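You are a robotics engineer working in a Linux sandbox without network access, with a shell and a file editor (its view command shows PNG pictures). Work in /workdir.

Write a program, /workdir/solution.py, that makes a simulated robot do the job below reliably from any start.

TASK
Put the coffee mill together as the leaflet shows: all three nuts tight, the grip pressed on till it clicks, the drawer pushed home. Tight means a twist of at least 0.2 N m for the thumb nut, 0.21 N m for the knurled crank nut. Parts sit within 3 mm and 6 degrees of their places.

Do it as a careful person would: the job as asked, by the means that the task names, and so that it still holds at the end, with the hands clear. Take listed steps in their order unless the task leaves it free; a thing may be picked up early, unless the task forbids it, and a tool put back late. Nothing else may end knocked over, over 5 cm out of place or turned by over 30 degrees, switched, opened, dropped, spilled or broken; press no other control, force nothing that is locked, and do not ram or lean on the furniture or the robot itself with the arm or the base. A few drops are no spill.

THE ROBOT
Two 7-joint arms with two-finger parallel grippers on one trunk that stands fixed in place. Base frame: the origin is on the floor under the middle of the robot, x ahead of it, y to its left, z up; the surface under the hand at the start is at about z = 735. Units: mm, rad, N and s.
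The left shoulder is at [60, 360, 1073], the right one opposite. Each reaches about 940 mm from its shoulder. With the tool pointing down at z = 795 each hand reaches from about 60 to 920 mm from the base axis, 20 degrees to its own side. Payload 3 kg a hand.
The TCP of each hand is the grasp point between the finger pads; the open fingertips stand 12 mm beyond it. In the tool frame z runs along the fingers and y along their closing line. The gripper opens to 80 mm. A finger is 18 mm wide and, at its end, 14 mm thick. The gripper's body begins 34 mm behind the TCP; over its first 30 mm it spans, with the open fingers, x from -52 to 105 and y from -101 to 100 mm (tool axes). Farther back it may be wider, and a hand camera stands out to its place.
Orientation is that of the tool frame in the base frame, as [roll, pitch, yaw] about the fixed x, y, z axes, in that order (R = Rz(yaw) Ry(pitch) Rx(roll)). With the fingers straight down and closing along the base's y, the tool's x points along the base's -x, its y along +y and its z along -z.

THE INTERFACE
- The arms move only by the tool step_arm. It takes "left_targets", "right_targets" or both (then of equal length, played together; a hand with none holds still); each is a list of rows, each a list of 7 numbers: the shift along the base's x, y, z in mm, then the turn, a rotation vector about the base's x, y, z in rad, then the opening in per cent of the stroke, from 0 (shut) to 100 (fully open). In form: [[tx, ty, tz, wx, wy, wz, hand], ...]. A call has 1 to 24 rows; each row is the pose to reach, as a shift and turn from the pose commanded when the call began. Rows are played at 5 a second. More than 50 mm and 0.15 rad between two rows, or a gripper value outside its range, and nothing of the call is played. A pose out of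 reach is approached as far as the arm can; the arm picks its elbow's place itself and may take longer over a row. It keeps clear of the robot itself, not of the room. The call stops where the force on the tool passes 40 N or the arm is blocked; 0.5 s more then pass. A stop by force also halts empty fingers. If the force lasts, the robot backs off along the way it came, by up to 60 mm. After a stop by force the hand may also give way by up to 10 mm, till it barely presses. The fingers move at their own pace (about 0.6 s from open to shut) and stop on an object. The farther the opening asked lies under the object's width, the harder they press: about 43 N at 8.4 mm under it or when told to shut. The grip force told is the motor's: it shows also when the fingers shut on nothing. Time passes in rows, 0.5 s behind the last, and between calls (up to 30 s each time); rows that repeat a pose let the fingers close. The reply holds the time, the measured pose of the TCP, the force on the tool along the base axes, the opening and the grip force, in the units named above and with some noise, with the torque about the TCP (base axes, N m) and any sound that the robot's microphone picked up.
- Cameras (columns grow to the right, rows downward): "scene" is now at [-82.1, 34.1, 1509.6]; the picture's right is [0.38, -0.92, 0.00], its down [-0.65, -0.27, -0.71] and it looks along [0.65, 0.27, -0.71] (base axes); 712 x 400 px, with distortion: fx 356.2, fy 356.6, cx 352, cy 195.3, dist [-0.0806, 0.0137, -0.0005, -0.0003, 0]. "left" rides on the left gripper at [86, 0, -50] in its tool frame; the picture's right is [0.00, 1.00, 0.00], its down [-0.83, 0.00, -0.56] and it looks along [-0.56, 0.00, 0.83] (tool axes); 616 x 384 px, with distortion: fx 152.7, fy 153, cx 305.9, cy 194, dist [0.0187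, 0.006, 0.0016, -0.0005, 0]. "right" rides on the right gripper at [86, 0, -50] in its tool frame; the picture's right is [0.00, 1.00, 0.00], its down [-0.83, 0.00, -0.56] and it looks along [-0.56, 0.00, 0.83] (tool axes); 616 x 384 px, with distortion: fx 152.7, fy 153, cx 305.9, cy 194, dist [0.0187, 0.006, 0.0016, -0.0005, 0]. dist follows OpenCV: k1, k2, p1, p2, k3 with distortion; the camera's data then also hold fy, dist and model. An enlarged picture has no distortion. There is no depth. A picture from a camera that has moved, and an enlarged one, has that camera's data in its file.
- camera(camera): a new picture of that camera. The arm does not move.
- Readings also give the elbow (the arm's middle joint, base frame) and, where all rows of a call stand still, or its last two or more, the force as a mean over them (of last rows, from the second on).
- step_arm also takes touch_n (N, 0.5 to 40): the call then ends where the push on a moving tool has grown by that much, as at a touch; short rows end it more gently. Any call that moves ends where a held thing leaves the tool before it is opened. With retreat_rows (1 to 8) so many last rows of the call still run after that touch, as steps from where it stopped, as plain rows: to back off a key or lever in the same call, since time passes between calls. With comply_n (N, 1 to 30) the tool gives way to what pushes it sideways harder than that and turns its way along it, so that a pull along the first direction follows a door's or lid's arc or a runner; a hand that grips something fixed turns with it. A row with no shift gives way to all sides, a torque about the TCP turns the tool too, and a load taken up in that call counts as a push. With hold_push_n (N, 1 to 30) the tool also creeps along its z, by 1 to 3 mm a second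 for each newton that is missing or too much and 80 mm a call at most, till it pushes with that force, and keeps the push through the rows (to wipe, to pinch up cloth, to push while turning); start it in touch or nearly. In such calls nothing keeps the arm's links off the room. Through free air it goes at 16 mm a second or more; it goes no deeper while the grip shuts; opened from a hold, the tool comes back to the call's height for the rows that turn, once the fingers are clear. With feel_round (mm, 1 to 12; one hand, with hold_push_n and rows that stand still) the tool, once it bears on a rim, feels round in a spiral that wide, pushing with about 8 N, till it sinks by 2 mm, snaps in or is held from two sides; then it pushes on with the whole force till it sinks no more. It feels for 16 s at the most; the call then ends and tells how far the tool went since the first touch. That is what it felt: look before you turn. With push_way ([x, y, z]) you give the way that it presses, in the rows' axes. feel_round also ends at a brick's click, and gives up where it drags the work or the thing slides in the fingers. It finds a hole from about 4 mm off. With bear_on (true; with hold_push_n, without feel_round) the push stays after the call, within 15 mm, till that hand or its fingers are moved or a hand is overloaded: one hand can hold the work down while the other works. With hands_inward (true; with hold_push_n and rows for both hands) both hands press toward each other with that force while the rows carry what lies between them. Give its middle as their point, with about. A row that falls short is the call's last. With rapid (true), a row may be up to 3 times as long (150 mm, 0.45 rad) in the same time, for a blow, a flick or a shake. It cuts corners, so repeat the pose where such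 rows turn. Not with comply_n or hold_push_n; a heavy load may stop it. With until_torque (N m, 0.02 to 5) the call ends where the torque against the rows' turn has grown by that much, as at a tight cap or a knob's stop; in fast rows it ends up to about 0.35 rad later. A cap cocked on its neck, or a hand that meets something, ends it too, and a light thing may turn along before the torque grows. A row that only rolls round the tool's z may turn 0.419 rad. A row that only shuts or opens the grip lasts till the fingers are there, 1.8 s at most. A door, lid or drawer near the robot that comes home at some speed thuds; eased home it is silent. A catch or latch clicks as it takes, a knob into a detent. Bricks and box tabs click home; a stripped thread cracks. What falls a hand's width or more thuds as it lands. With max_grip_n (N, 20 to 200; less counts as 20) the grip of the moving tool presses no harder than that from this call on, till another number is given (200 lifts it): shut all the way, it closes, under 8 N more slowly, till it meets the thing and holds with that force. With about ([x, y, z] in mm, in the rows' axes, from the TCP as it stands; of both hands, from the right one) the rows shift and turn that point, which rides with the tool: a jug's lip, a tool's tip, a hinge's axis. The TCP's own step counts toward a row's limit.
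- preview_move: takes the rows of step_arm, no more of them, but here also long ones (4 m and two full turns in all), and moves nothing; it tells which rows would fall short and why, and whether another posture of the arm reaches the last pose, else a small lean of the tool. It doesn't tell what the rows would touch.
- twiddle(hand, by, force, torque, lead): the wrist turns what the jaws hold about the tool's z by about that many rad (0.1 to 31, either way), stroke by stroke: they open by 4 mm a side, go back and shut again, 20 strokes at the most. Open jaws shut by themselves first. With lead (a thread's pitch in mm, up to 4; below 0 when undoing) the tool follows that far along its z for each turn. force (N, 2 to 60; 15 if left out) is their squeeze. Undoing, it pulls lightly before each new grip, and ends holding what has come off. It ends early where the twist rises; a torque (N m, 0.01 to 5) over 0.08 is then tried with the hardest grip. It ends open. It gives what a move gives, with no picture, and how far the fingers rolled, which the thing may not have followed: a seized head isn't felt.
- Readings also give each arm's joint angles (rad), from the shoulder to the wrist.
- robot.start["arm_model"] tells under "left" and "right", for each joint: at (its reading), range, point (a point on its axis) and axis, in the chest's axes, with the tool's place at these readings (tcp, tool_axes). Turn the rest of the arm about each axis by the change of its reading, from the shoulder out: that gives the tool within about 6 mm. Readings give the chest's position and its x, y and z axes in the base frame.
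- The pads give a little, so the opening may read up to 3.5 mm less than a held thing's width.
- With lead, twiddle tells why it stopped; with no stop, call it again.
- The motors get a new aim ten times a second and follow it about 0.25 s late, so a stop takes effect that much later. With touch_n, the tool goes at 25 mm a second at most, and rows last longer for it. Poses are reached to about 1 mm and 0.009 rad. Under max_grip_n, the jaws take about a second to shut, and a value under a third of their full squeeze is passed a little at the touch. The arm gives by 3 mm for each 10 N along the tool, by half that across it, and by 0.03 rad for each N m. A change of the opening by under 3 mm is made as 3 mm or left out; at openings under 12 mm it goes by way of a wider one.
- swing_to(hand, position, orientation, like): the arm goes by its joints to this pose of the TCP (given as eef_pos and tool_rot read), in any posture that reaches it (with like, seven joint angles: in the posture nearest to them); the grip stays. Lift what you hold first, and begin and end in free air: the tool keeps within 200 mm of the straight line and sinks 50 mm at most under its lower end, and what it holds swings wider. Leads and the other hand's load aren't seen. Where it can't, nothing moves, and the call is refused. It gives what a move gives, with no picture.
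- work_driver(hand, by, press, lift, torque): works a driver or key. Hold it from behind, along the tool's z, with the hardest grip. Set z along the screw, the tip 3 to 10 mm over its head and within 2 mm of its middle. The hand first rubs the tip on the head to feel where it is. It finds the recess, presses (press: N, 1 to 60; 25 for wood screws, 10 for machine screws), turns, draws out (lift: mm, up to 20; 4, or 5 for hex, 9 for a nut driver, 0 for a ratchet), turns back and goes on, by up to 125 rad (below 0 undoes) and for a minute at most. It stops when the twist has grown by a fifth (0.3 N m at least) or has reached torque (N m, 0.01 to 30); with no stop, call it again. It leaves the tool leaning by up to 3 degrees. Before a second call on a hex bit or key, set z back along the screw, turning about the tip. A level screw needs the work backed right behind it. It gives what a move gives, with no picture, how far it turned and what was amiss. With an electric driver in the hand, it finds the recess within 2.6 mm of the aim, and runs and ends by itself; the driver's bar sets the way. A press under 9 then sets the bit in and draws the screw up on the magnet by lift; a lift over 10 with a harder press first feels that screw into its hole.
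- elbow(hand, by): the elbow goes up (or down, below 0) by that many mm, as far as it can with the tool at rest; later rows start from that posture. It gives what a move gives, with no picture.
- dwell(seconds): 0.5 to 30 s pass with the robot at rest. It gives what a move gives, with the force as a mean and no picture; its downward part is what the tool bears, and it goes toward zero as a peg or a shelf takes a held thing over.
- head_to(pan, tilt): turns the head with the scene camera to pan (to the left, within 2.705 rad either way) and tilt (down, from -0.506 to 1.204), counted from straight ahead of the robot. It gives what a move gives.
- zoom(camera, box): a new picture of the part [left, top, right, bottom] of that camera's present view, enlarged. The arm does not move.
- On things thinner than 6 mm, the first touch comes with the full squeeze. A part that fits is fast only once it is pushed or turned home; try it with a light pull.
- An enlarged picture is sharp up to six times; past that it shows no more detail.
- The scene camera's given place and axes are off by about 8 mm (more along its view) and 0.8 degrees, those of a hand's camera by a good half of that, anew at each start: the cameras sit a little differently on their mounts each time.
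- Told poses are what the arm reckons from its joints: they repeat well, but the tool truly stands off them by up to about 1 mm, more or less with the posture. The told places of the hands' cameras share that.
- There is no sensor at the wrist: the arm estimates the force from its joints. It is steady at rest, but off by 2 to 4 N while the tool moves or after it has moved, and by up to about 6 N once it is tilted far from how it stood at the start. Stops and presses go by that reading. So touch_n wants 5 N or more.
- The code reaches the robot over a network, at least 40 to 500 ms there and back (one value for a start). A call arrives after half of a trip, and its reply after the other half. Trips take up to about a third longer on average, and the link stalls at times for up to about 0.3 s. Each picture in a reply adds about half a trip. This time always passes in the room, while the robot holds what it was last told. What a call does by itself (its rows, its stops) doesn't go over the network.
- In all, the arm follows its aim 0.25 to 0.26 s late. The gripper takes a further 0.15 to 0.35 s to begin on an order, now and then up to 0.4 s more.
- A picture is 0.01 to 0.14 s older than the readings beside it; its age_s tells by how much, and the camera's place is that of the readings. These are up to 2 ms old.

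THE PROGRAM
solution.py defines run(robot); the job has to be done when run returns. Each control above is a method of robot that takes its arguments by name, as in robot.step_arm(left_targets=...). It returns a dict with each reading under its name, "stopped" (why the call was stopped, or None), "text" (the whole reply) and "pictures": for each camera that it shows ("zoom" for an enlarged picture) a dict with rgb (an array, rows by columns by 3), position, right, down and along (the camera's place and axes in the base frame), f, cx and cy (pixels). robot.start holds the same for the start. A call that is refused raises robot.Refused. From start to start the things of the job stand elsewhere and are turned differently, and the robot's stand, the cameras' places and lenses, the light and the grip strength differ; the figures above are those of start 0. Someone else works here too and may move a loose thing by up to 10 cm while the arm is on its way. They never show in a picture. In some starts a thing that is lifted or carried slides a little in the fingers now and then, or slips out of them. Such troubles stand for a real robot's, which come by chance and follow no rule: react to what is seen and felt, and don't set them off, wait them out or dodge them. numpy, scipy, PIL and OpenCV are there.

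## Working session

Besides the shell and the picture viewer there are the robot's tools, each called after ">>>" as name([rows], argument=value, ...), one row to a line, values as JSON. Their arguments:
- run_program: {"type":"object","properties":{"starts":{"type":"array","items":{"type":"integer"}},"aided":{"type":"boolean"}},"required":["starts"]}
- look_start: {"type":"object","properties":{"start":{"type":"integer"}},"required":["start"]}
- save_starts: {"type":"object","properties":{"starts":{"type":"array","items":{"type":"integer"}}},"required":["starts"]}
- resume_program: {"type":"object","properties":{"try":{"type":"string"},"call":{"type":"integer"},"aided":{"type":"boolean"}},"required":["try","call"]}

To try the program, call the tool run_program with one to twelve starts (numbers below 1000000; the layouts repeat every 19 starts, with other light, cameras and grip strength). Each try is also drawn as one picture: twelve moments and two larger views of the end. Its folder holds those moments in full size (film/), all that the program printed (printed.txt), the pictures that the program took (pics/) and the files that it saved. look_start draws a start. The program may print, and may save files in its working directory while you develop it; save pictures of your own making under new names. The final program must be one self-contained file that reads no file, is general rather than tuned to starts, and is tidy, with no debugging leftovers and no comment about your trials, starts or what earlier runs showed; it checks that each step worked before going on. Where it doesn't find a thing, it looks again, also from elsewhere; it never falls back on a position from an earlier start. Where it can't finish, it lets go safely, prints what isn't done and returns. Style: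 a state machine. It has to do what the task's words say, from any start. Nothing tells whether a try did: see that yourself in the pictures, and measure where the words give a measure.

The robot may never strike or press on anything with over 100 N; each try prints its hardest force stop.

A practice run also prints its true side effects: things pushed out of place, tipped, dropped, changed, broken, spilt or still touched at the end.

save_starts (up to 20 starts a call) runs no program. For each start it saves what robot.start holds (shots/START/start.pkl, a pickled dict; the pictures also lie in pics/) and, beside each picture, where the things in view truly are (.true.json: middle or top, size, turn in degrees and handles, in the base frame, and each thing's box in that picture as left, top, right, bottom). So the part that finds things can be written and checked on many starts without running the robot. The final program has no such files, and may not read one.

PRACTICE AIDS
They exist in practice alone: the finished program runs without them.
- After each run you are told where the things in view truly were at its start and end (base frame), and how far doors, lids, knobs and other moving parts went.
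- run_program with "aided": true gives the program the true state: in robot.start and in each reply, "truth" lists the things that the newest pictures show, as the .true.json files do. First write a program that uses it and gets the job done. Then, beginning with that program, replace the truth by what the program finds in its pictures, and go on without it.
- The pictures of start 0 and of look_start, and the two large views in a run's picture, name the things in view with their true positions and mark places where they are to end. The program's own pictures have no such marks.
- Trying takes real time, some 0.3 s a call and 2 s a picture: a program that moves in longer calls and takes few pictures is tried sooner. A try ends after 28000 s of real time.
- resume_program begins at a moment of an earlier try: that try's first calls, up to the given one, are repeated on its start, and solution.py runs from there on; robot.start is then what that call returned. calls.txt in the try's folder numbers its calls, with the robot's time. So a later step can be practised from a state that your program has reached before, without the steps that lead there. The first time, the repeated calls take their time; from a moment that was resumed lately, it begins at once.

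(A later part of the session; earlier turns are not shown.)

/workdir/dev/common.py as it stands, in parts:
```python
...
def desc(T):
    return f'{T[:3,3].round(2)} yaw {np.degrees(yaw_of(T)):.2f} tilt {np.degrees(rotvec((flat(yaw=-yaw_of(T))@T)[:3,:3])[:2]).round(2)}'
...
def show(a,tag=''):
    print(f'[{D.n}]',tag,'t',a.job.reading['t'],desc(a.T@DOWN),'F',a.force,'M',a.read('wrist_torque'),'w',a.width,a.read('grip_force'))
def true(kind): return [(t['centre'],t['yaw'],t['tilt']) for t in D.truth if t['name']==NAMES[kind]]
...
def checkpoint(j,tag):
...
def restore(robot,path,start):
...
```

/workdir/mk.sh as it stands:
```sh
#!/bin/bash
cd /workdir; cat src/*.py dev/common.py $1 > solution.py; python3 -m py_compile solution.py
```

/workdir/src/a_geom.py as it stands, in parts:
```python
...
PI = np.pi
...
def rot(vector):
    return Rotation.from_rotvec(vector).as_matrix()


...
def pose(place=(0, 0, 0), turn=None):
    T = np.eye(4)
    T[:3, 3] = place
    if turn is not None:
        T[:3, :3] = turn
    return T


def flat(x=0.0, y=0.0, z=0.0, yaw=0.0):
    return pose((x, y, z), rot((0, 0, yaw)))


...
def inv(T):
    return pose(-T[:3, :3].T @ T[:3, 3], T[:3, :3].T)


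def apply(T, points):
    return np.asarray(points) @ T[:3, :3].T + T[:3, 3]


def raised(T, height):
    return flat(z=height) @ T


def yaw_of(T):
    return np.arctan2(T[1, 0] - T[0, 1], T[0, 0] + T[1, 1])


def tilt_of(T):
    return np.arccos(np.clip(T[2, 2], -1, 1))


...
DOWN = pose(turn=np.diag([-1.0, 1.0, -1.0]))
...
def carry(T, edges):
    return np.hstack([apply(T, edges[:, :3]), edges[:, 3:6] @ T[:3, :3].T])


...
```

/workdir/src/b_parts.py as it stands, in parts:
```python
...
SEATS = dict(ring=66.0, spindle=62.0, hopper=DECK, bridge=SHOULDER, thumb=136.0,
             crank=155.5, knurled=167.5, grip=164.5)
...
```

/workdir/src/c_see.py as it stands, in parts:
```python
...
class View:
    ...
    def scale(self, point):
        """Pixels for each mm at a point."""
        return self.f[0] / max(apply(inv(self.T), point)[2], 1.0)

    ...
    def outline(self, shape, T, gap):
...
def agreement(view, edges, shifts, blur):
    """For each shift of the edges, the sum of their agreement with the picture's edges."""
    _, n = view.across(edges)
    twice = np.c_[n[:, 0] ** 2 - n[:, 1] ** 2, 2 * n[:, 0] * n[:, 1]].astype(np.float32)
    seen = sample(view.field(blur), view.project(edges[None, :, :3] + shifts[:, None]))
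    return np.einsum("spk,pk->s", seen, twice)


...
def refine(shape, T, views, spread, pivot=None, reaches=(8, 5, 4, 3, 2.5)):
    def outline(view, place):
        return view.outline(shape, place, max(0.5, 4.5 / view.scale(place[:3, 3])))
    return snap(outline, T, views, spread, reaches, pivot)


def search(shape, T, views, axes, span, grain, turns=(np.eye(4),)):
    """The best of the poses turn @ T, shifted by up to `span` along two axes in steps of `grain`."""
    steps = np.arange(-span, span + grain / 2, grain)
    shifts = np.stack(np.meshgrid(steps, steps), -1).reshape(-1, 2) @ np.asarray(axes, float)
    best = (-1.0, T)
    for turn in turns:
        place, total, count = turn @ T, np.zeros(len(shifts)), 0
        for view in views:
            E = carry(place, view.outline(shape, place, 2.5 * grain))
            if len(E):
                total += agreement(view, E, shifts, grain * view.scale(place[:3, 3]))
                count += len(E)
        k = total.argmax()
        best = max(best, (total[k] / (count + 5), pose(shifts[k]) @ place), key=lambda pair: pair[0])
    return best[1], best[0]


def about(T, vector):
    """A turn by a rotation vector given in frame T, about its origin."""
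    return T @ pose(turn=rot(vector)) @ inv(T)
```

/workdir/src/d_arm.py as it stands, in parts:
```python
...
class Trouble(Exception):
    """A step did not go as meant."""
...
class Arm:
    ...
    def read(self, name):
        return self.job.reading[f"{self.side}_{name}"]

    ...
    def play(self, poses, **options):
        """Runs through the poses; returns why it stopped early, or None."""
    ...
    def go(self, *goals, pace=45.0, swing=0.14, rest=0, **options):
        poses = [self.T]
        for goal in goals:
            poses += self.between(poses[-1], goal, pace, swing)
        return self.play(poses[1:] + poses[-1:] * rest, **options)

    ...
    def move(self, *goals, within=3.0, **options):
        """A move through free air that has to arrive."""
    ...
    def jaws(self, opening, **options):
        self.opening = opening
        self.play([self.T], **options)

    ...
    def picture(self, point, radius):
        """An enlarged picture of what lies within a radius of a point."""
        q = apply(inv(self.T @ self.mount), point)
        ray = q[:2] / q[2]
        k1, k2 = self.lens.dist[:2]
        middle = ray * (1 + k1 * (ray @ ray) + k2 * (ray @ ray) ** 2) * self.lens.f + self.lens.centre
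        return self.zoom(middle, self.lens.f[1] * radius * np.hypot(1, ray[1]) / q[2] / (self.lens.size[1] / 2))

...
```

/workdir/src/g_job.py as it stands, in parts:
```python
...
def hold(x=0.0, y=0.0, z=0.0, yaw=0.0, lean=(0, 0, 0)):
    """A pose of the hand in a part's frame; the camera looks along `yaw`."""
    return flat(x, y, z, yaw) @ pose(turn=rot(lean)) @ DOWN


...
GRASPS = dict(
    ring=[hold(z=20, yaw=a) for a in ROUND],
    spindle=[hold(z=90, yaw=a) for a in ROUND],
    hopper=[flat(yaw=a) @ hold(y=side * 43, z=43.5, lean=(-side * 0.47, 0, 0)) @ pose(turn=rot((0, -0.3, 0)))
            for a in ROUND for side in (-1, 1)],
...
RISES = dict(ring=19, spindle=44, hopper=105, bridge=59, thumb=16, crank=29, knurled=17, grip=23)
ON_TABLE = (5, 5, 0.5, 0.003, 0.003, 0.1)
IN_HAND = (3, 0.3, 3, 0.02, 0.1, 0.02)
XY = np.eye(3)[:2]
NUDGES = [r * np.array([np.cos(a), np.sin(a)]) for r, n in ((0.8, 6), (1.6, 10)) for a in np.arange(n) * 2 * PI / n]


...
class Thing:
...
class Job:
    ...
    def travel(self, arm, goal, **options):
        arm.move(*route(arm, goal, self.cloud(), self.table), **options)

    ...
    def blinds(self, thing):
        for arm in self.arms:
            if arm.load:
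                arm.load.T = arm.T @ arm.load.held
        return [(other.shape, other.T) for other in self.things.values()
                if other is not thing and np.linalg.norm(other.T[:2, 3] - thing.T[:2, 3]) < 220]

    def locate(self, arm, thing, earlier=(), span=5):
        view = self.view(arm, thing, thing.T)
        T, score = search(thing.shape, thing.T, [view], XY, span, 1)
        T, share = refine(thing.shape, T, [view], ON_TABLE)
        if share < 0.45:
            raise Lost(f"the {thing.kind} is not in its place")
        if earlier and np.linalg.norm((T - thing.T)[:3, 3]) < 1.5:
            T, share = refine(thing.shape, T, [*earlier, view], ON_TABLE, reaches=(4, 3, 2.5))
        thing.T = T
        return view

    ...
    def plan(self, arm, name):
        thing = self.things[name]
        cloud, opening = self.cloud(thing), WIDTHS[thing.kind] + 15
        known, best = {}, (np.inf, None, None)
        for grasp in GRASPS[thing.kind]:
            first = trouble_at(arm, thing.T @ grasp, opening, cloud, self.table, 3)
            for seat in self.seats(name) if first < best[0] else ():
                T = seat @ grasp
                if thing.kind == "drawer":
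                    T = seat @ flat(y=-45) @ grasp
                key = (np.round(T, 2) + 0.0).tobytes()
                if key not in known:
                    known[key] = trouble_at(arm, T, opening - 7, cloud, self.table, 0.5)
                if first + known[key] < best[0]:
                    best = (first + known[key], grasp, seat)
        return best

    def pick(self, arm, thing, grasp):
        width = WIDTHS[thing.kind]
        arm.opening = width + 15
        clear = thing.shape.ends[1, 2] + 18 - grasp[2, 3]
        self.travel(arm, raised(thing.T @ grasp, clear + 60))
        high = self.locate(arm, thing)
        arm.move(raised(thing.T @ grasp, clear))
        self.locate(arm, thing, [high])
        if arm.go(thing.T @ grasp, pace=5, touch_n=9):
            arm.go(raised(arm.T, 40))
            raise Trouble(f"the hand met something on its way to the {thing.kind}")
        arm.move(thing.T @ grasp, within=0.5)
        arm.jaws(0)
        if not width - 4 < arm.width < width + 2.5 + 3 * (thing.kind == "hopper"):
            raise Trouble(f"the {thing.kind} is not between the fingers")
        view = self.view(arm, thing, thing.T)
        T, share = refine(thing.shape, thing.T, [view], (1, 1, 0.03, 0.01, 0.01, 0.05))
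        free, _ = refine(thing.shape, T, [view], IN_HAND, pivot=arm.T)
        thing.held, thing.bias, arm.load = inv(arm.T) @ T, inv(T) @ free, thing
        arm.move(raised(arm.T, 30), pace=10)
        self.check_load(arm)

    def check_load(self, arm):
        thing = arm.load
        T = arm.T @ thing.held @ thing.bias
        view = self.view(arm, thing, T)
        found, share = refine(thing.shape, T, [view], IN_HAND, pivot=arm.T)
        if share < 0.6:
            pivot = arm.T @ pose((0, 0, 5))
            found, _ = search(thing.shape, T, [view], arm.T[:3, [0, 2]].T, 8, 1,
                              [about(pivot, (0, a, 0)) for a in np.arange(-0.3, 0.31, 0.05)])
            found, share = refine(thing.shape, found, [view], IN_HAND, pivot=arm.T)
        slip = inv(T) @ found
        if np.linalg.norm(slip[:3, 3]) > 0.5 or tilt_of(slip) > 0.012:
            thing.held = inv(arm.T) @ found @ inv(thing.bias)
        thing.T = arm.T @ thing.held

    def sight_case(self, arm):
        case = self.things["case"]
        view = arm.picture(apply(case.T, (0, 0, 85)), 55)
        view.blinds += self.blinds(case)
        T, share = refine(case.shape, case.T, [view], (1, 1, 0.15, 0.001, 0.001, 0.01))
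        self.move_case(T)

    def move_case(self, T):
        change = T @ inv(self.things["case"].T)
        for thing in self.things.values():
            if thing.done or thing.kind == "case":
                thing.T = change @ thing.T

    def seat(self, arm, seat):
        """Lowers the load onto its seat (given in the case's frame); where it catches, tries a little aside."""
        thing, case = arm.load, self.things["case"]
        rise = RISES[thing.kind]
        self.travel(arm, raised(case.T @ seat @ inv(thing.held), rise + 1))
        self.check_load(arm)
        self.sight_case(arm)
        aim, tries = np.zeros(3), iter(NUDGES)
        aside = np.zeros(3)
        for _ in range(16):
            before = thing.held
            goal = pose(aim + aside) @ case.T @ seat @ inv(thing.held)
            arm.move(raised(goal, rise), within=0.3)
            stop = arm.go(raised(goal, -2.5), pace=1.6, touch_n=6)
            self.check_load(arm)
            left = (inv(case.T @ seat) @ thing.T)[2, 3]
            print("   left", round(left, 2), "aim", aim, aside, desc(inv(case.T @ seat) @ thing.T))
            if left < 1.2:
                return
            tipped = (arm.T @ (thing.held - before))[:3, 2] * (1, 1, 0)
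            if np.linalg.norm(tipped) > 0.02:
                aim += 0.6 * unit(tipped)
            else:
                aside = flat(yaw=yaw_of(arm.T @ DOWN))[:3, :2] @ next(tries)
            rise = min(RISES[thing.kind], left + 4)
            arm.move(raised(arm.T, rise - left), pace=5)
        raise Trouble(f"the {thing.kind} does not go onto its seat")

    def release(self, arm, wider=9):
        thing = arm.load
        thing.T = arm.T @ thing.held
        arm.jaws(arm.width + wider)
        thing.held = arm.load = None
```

```bash
cd /workdir
python3 - <<'E'
s=open('/workdir/src/c_see.py').read()
a=s.index("def search("); b=s.index("def about(")
s=s[:a]+'''def search(shape, T, views, axes, span, grain, turns=(np.eye(4),)):
    """For each pose turn @ T its best shift by up to `span` along two axes; the best come first."""
    steps = np.arange(-span, span + grain / 2, grain)
    shifts = np.stack(np.meshgrid(steps, steps), -1).reshape(-1, 2) @ np.asarray(axes, float)
    found = []
    for turn in turns:
        place, total, count = turn @ T, np.zeros(len(shifts)), 0
        for view in views:
            E = carry(place, view.outline(shape, place, 2.5 * grain))
            if len(E):
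                total += agreement(view, E, shifts, grain * view.scale(place[:3, 3]))
                count += len(E)
        found.append((total.max() / (count + 5), pose(shifts[total.argmax()]) @ place))
    return [place for _, place in sorted(found, key=lambda pair: -pair[0])]


def best_fit(shape, starts, views, spread, pivot=None):
    return max((refine(shape, T, views, spread, pivot) for T in starts), key=lambda fit: fit[1])


'''+s[b:]
open('/workdir/src/c_see.py','w').write(s)

s=open('/workdir/src/g_job.py').read()
s=s.replace("hold(z=20, yaw=a)","hold(z=21, yaw=a)")
s=s.replace('''hold(y=side * 43, z=43.5, lean=(-side * 0.47, 0, 0)) @ pose(turn=rot((0, -0.3, 0)))''','''hold(y=side * 42.6, z=44.5, lean=(-side * 0.35, 0, 0)) @ pose(turn=rot((0, 0.5, 0)))''')
s=s.replace('''        T, score = search(thing.shape, thing.T, [view], XY, span, 1)
        T, share = refine(thing.shape, T, [view], ON_TABLE)
''','''        T, share = best_fit(thing.shape, search(thing.shape, thing.T, [view], XY, span, 1), [view], ON_TABLE)
''')
s=s.replace("T = seat @ flat(y=-45) @ grasp","T = seat @ flat(y=-45) @ grasp\n                T = raised(T, DROPS.get(thing.kind, 0))")
s=s.replace("ON_TABLE =","DROPS = dict(ring=6, hopper=4)\nON_TABLE =",1)
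a=s.index("        arm.move(thing.T @ grasp, within=0.5)"); b=s.index("    def move_case")
s=s[:a]+'''        arm.jaws(0)
        if not width - 4 < arm.width < width + 2.5 + 3 * (thing.kind == "hopper"):
            raise Trouble(f"the {thing.kind} is not between the fingers")
        thing.held, thing.bias, arm.load = inv(arm.T) @ thing.T, np.eye(4), thing
        if thing.kind != "hopper":
            view = self.view(arm, thing, thing.T)
            T, share = refine(thing.shape, thing.T, [view], (1, 1, 0.03, 0.01, 0.01, 0.05))
            free, _ = refine(thing.shape, T, [view], IN_HAND, pivot=arm.T)
            thing.held, thing.bias = inv(arm.T) @ T, inv(T) @ free
        arm.move(raised(arm.T, 30), pace=10)
        self.check_load(arm)

    def check_load(self, arm):
        thing = arm.load
        T = arm.T @ thing.held @ thing.bias
        view = self.view(arm, thing, T)
        pivot = arm.T @ pose((0, 0, 5))
        spread = (3, 0.6, 3, 0.1, 0.1, 0.1) if thing.kind == "hopper" else IN_HAND
        found, share = refine(thing.shape, T, [view], spread, pivot)
        if share < 0.78:
            others = (-0.1, 0, 0.1) if thing.kind == "hopper" else (0,)
            turns = [about(pivot, (a, b, c)) for a in others for b in np.arange(-4, 5) * 0.06 for c in others]
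            starts = search(thing.shape, T, [view], arm.T[:3, [0, 2]].T, 8, 1, turns)[:3]
            found, share = best_fit(thing.shape, [found] + starts, [view], spread, pivot)
        slip = inv(T) @ found
        if np.linalg.norm(slip[:3, 3]) > 0.5 or tilt_of(slip) > 0.012 or abs(yaw_of(slip)) > 0.012:
            thing.held = inv(arm.T) @ found @ inv(thing.bias)
        thing.T = arm.T @ thing.held

    def sight_case(self, arm):
        case = self.things["case"]
        view = arm.picture(apply(case.T, (0, 0, 85)), 60)
        view.blinds += self.blinds(case)
        spread = (2, 2, 0.15, 0.001, 0.001, 0.03)
        T, share = refine(case.shape, case.T, [view], spread)
        if share < 0.75:
            starts = search(case.shape, case.T, [view], XY, 12, 1.5, [about(case.T, (0, 0, a * 0.03)) for a in range(-4, 5)])
            T, share = best_fit(case.shape, [T] + starts[:2], [view], spread)
        self.move_case(T)

'''+s[b:]
a=s.index("    def seat(self"); b=s.index("    def release")
s=s[:a]+'''    def seat(self, arm, seat):
        """Lowers the load onto its seat (given in the case's frame), feeling round where it catches."""
        thing, case = arm.load, self.things["case"]
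        rise, enough = RISES[thing.kind], DROPS.get(thing.kind, 1.5)

        def left():
            return (inv(case.T @ seat) @ arm.T @ thing.held)[2, 3]

        self.travel(arm, raised(case.T @ seat @ inv(thing.held), rise + 1))
        for _ in range(4):
            self.check_load(arm)
            self.sight_case(arm)
            arm.move(raised(case.T @ seat @ inv(thing.held), rise))
            for _ in range(3):
                arm.go(raised(arm.T, enough - 3 - left()), pace=1.6, touch_n=6)
                caught = left()
                print("   down", desc(inv(case.T @ seat) @ arm.T @ thing.held))
                if caught < enough:
                    break
                arm.play([arm.T] * 4, hold_push_n=5, feel_round=2)
                print("   felt", desc(inv(case.T @ seat) @ arm.T @ thing.held))
                if left() < enough or caught - left() < 1.5:
                    break
            self.check_load(arm)
            print("   seen", desc(inv(case.T @ seat) @ arm.T @ thing.held))
            if left() < enough and tilt_of(thing.T) < 0.08:
                return
            rise = min(RISES[thing.kind], left() + 8)
            arm.move(raised(arm.T, rise - left()), pace=5)
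        raise Trouble(f"the {thing.kind} does not go onto its seat")

'''+s[b:]
s=s.replace('NUDGES = [r * np.array([np.cos(a), np.sin(a)]) for r, n in ((0.8, 6), (1.6, 10)) for a in np.arange(n) * 2 * PI / n]\n','')
open('/workdir/src/g_job.py','w').write(s)
E
cat > dev/e6.py <<'E'
def after(j,a,th):
    case=j.things['case']
    j.release(a); a.move(raised(a.T,max(40,915-a.T[2,3]+25)),pace=15); show(a,'clear')
    th.T=raised(th.T,-(th.T[2,3]-case.T[2,3]-SEATS[th.kind])); th.done=True; j.sight_case(a)
    v=j.view(a,th,th.T)
    th.T,q=best_fit(th.shape,search(th.shape,th.T,[v],XY,5,1),[v],(1,1,1,.03,.03,.05)); print('in case',desc(inv(case.T)@th.T),true(th.kind),true('case'))
def run(robot):
    j=restore(robot,'008_start2/ck010.pkl',2); a,b=j.arms
    j.things['leaflet']=Thing('leaflet',flat(826,669,735,np.radians(-97)))
    case=j.things['case']
    for name in('ring','spindle','hopper','bridge'):
        th=j.things[name]
        cost,grasp,seat=j.plan(a,name); print(name,cost,desc(grasp@DOWN),desc(seat))
        j.pick(a,th,grasp); show(a,'picked'); print('held',desc(inv(th.held)@DOWN))
        checkpoint(j,name+' picked')
        j.seat(a,inv(case.T)@seat); show(a,'seated')
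        after(j,a,th)
        checkpoint(j,name+' done')
E
./mk.sh dev/e6.py; cat > log.sh <<'E'
#!/bin/bash
cd /workdir; d=$(ls -d runs/* | tail -1); [ -n "$2" ] && d=$(ls -d runs/$2*); echo $d; grep -vE "${1:-XXXX}" $d/printed.txt | sed 's/ | moved.*//; s/the commanded pose is now the measured one//' | cut -c1-200
E
chmod +x log.sh
```

```text
(no output)
```

>>> resume_program(try="008_start2", call=10, aided=true)

```text
start 2: the program crashed; ended at 17 s after 0 calls; force stops 0; side effects: none; picture: runs/015_start2/film.png
truly, at the start (base frame, mm): coffee mill case middle [626.0, 311.0, 808.0], turned -163.0 degrees; ring burr middle [459.0, 700.0, 748.0], turned 71.0 degrees; burr spindle middle [654.0, 555.0, 804.0], turned -89.0 degrees; brass mill hopper middle [611.0, 743.0, 757.0], turned 163.0 degrees; bearing bridge middle [479.0, 548.0, 740.0], turned 78.0 degrees; mill crank middle [637.0, -55.0, 748.0], turned -12.0 degrees; wooden mill drawer middle [436.0, 376.0, 754.0], turned 177.0 degrees; thumb nut middle [584.0, 64.0, 742.0], turned 51.0 degrees; thumb nut middle [718.0, 156.0, 742.0], turned -121.0 degrees; knurled crank nut middle [396.0, 183.0, 745.0], turned 21.0 degrees; crank grip middle [458.0, 85.0, 752.0], turned -107.0 degrees; table up button middle [345.0, -10.0, 692.0], slid to -0.0 (shut 0.0, open 2.0); table down button middle [345.0, -53.0, 692.0], slid to -0.0 (shut 0.0, open 2.0); spindle block middle [654.0, 555.0, 742.0], turned -89.0 degrees
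truly, at the end (base frame, mm): coffee mill case middle [626.0, 311.0, 808.0], turned -163.0 degrees; ring burr middle [459.0, 700.0, 748.0], turned 71.0 degrees; burr spindle middle [654.0, 555.0, 804.0], turned -89.0 degrees; brass mill hopper middle [611.0, 743.0, 757.0], turned 163.0 degrees; bearing bridge middle [479.0, 548.0, 740.0], turned 78.0 degrees; mill crank middle [637.0, -55.0, 748.0], turned -12.0 degrees; wooden mill drawer middle [436.0, 376.0, 754.0], turned 177.0 degrees; thumb nut middle [584.0, 64.0, 742.0], turned 51.0 degrees; thumb nut middle [718.0, 156.0, 742.0], turned -121.0 degrees; knurled crank nut middle [396.0, 183.0, 745.0], turned 21.0 degrees; crank grip middle [458.0, 85.0, 752.0], turned -107.0 degrees; sit-stand table top middle [696.0, 395.0, 688.0], slid to -0.0 (shut 0.0, open 400.0); spindle block middle [654.0, 555.0, 742.0], turned -89.0 degrees; coffee mill leaflet middle [826.0, 669.0, 868.0], turned -97.0 degrees
truly, parts that move: table up button slides from 0 (shut) to 2 (open) mm: -0 at the start, -0 to -0 on the way, -0 at the end; table down button slides from 0 (shut) to 2 (open) mm: -0 at the start, -0 to -0 on the way, -0 at the end; sit-stand table top slides from 0 (shut) to 400 (open) mm: -0 at the start, -0 to -0 on the way, -0 at the end
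Traceback (most recent call last):
  File "solution.py", line 899, in run
    cost,grasp,seat=j.plan(a,name); print(name,cost,desc(grasp@DOWN),desc(seat))
                                                         ~~~~~^~~~~
ValueError: matmul: Input operand 0 does not have enough dimensions (has 0, gufunc core with signature (n?,k),(k,m?)->(n?,m?) requires 1)
```

```bash
cd /workdir && ./log.sh 'fit (ring|spindle|case)|TOUCH' | head -70
```

```text
runs/015_start2
Traceback (most recent call last):
  File "solution.py", line 899, in run
    cost,grasp,seat=j.plan(a,name); print(name,cost,desc(grasp@DOWN),desc(seat))
                                                         ~~~~~^~~~~
ValueError: matmul: Input operand 0 does not have enough dimensions (has 0, gufunc core with signature (n?,k),(k,m?)->(n?,m?) requires 1)
```

```bash
cd /workdir && ls && wc -l src/*.py dev/*.py
```

```text
__pycache__
dev
log.sh
mk.sh
mont.py
pics
runs
shots
solution.py
src
start0
  186 src/a_geom.py
   61 src/b_parts.py
  156 src/c_see.py
  147 src/d_arm.py
   54 src/e_plan.py
  205 src/g_job.py
   22 dev/base.py
   39 dev/bundle.py
   77 dev/common.py
   25 dev/e1.py
   40 dev/e2.py
   39 dev/e3.py
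   36 dev/e4.py
   13 dev/e5.py
   18 dev/e6.py
   18 dev/e7.py
   18 dev/e8.py
  107 dev/eng.py
   80 dev/fitdims.py
   16 dev/geo.py
   10 dev/grid.py
   55 dev/lib0.py
   47 dev/meas.py
   32 dev/tri.py
 1501 total
```

```bash
cd /workdir && cat src/a_geom.py src/b_parts.py
```

```text
from functools import cached_property

import numpy as np
import cv2
from scipy.spatial.transform import Rotation

PI = np.pi


# ---------------------------------------------------------------- poses

def rot(vector):
    return Rotation.from_rotvec(vector).as_matrix()


def rotvec(matrix):
    return Rotation.from_matrix(matrix).as_rotvec()


def pose(place=(0, 0, 0), turn=None):
    T = np.eye(4)
    T[:3, 3] = place
    if turn is not None:
        T[:3, :3] = turn
    return T


def flat(x=0.0, y=0.0, z=0.0, yaw=0.0):
    return pose((x, y, z), rot((0, 0, yaw)))


def nudge(change):
    return pose(change[:3], rot(change[3:]))


def inv(T):
    return pose(-T[:3, :3].T @ T[:3, 3], T[:3, :3].T)


def apply(T, points):
    return np.asarray(points) @ T[:3, :3].T + T[:3, 3]


def raised(T, height):
    return flat(z=height) @ T


def yaw_of(T):
    return np.arctan2(T[1, 0] - T[0, 1], T[0, 0] + T[1, 1])


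def tilt_of(T):
    return np.arccos(np.clip(T[2, 2], -1, 1))


def wrap(angle, period=2 * PI):
    return (angle + period / 2) % period - period / 2


def unit(v):
    return v / (np.linalg.norm(v, axis=-1, keepdims=True) + 1e-12)


DOWN = pose(turn=np.diag([-1.0, 1.0, -1.0]))


# ---------------------------------------------------------------- solids

def segment(a, b, gap):
    """Points along a straight edge, each with the edge's direction."""
    a, b = np.asarray(a, float), np.asarray(b, float)
    n = max(1, round(np.linalg.norm(b - a) / gap))
    along = (np.arange(n)[:, None] + 0.5) / n
    return np.hstack([a + along * (b - a), np.tile(unit(b - a), (n, 1))])


def carry(T, edges):
    return np.hstack([apply(T, edges[:, :3]), edges[:, 3:6] @ T[:3, :3].T])


class Box:
    """A box; a single number for an axis stands for plus and minus that."""

    def __init__(self, x, y, z):
        self.ends = np.array([(-a, a) if np.isscalar(a) else a for a in (x, y, z)], float).T

    def distance(self, P):
        d = np.maximum(self.ends[0] - P, P - self.ends[1])
        return np.maximum(np.maximum(d[..., 0], d[..., 1]), d[..., 2])

    def edges(self, eye, gap):
        found = []
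        for k in range(3):
            for i, j in ((0, 0), (0, 1), (1, 0), (1, 1)):
                ends = self.ends.copy()
                ends[:, k - 1], ends[:, k - 2] = ends[i, k - 1], ends[j, k - 2]
                found.append(segment(*ends, gap))
        return np.vstack(found)


class Turned:
    """A solid of revolution from (radius, height) corners; `smooth` lists the rounded ones."""

    def __init__(self, corners, at=np.eye(4), smooth=()):
        self.r, self.z = np.array(corners, float).T
        self.at, self.back, self.smooth = at, inv(at), smooth
        wide = self.r.max()
        self.ends = np.sort(apply(at, [(-wide, -wide, self.z[0]), (wide, wide, self.z[-1])]), 0)

    def distance(self, P):
        P = apply(self.back, P)
        z = P[..., 2]
        radius = np.interp(z, self.z + 1e-6 * np.arange(len(self.z)), self.r)
        return np.maximum(np.hypot(P[..., 0], P[..., 1]) - radius,
                          np.maximum(self.z[0] - z, z - self.z[-1]))

    def edges(self, eye, gap):
        eye = apply(self.back, eye)
        far, side = max(np.hypot(eye[0], eye[1]), 1e-6), np.arctan2(eye[1], eye[0])
        r, z = np.r_[0, self.r, 0], np.r_[self.z[0], self.z, self.z[-1]]
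        outward, upward = np.diff(z), -np.diff(r)
        found = []
        for i in range(1, len(r) - 1):
            n = max(10, int(2 * PI * r[i] / gap))
            a = (np.arange(n) + 0.5) * 2 * PI / n
            if i - 1 in self.smooth:
                facing = [outward[k] * (far * np.cos(a - side) - r[i]) + upward[k] * (eye[2] - z[i]) > 0
                          for k in (i - 1, i)]
                a = a[facing[0] != facing[1]]
            c, s = np.cos(a), np.sin(a)
            found.append(np.c_[r[i] * c, r[i] * s, z[i] + 0 * c, -s, c, 0 * c])
            graze = (r[i] - upward[i] * (eye[2] - z[i]) / outward[i]) / far if outward[i] > 0 else 1
            if abs(graze) < 1:
                for b in (side - np.arccos(graze), side + np.arccos(graze)):
                    found.append(segment(*[(r[j] * np.cos(b), r[j] * np.sin(b), z[j]) for j in (i, i + 1)], gap))
        return carry(self.at, np.vstack(found))


def rod(radius, bottom, top, x=0.0):
    return Turned([(radius, bottom), (radius, top)], flat(x))


class Solid:
    """A union of pieces with holes cut into it."""

    def __init__(self, *pieces, holes=()):
        self.pieces, self.holes = pieces, holes
        corners = np.vstack([piece.ends for piece in pieces])
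        self.ends = np.array([corners.min(0), corners.max(0)])

    def distance(self, P):
        d = np.min([piece.distance(P) for piece in self.pieces], 0)
        for hole in self.holes:
            d = np.maximum(d, -hole.distance(P))
        return d

    def edges(self, eye, gap):
        """The creases and outlines that lie on the solid's surface."""
        found = []
        ring = np.arange(8)[:, None] * PI / 4 + 0.1
        for piece in (*self.pieces, *self.holes):
            E = piece.edges(eye, gap)
            u = unit(np.cross(E[:, 3:], (0.3, 0.5, 0.8)))[:, None]
            v = np.cross(E[:, None, 3:], u)
            inside = (self.distance(E[:, None, :3] + 0.2 * (u * np.cos(ring) + v * np.sin(ring))) < 0).sum(1)
            flush = (inside == 4) & (isinstance(piece, Box) or piece in self.holes)
            found.append(E[(inside > 0) & (inside < 8) & ~flush])
        return np.vstack(found)

    def hides(self, P, eye):
        steps = np.r_[np.arange(0.5, 6, 0.5), np.arange(6, 40, 1.2), np.arange(40, 190, 2.5)]
        return (self.distance(P[:, None] + unit(eye - P)[:, None] * steps[:, None]) < -0.1).any(1)

    def outline(self, eye, gap):
        E = self.edges(eye, gap)
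        return E[~self.hides(E[:, :3], eye)]

    @cached_property
    def skin(self):
        """Points all over the surface, some 4 mm apart."""
        P = np.stack(np.meshgrid(*[np.arange(low - 1, high + 4, 4.0) for low, high in self.ends.T]), -1).reshape(-1, 3)
        P = P[abs(self.distance(P)) < 2.5]
        for _ in range(3):
            slope = np.stack([self.distance(P + step) - self.distance(P - step) for step in 0.01 * np.eye(3)], -1)
            P = P - self.distance(P)[:, None] * unit(slope)
        return P[abs(self.distance(P)) < 0.5]


# ---------------------------------------------------------------- the mill's parts (mm, origin in the foot)

POST_X, DECK, SHOULDER, CRANK_ARM = 60.0, 80.5, 126.0, 81.7
SEATS = dict(ring=66.0, spindle=62.0, hopper=DECK, bridge=SHOULDER, thumb=136.0,
             crank=155.5, knurled=167.5, grip=164.5)

SHAPES = dict(
    case=Solid(
        Solid(Box(80, 66, (0, 7)), Box(66, 48.5, (7, 53)), Box(74, 58, (53, DECK)),
              *[Turned([(6.4, DECK), (6.4, SHOULDER), (3, SHOULDER), (3, 146.3), (2, 147.3)], flat(x))
                for x in (-POST_X, POST_X)],
              holes=[Box(31, (-48.5, 44), (7, 53)), Box(28.5, 4.6, (66, DECK)),
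                     Turned([(16.5, 53), (16.5, 66), (21.6, 66), (21.6, DECK)])]),
        Solid(Box(20, 8.4, (54, 62.3)), holes=[rod(4.6, 54, 62.3)])),
    ring=Solid(rod(21, 0, 27), Box(27.6, 3.6, (0, 13)), holes=[Turned([(14.5, 0), (17.2, 27)])]),
    spindle=Solid(Turned([(4, -8), (4, 0), (13.3, 0), (7.1, 27), (6, 27), (6, 93.6)]),
                  Box(3.4, 3.4, (93.6, 105)), Turned([(3, 105), (3, 117.2), (2, 118.2)])),
    leaflet=Solid(Box(215, 58, (0, 280))),
    block=Solid(Box(35, 35, (0, 14))),
    hopper=Solid(Turned([(29.4, 0), (29.4, 2), (24.8, 2), (24.8, 14.7), (37.2, 24), (42.85, 33), (44.85, 45)], smooth=(4, 5)),
                 holes=[Turned([(21.8, 0), (21.8, 15.4), (33.7, 24), (40.1, 33), (42.9, 45)], smooth=(2, 3))]),
    bridge=Solid(Box(71, 10.8, (0, 10)), rod(9.8, 10, 10.4),
                 holes=[rod(6.5, 0, 10.4), rod(4.1, 0, 10, -POST_X), rod(4.1, 0, 10, POST_X)]),
    thumb=Solid(Turned([(13.2, 0), (13.2, 14), (12.3, 15)]), holes=[rod(3.35, 0, 15)]),
    crank=Solid(Box(11, 11, (0, 12)), Box((11, 90.5), 6.5, (0, 9)),
                Turned([(3.9, 9), (3.9, 26), (2.9, 27)], flat(CRANK_ARM)), holes=[Box(4.3, 4.3, (0, 12))]),
    knurled=Solid(Turned([(14.6, 0), (14.6, 16), (13.7, 17.3), (7, 19.3), (1, 20)], smooth=(3, 4))),
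    grip=Solid(Turned([(10.3, 0), (10.3, 8.4), (15.2, 17.6), (15.8, 24.6), (14.7, 29.6), (10.6, 33), (4, 34.3)],
                      smooth=(1, 2, 3, 4, 5, 6))),
    drawer=Solid(Box(28.3, (0, 91.2), (0, 37.5)), Box(33.4, (-8.6, 0), (0, 38)),
                 Turned([(5, 8.6), (5, 15.8), (9.5, 19.8), (9.5, 27.1), (8, 28.6)], pose((0, 0, 20.3), rot((PI / 2, 0, 0)))),
                 holes=[Box(25.1, (3.2, 88), (3.5, 37.5))]))


def hand_shape(opening):
    """The gripper in its tool frame."""
    half = opening / 2
    fingers = [Box(width, sorted((side * (half + near), side * (half + far))), z)
               for side in (-1, 1)
               for width, near, far, z in ((9, 0, 14.5, (-5.5, 12)), (10, 7, 20, (-14, -5.5)),
                                           (10.5, 12, 26.5, (-24, -14)), (10.5, 8, 26.5, (-34, -24)))]
    return Solid(*fingers, Box(21, 102, (-60, -34)), Box(31, 104, (-105, -60)), Box((-52, -21), 16, (-80, -37)),
                 Box((68, 106), 15, (-78, -37)), Box((21, 70), 9, (-105, -62)), Box(46, 104, (-160, -98)))


def pad_edges(opening):
    """The crisp edges of both finger pads that the hand's camera sees."""
    x, top, mid, groove, deep = 8.8, -5.4, 3.38, 2.19, 1.57
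    rim = [(x, 7, top), (x, 0, top), (groove, 0, top), (0, deep, top), (-groove, 0, top), (-x, 0, top), (-x, 7, top)]
    lines = list(zip(rim, rim[1:])) + [
        ((x, deep, mid), (x, 0, mid + groove)), ((x, deep, mid), (x, 0, mid - groove)),
        ((6.89, 0.5, 11.3), (6.89, 8, 11.3)), ((-x, 0, top), (-x, 0, mid - groove)),
        ((x, 9.51, top + 1), (x, 9.51, 9)), ((x, 14.23, top + 1), (x, 14.23, 9))]
    found = []
    for side in (-1, 1):
        for line in lines:
            a, b = (np.array(line) + (0, opening / 2, 0)) * (1, side, 1)
            found.append(segment(a + 0.3 * unit(b - a), b - 0.3 * unit(b - a), 0.5))
    return np.vstack(found)
```

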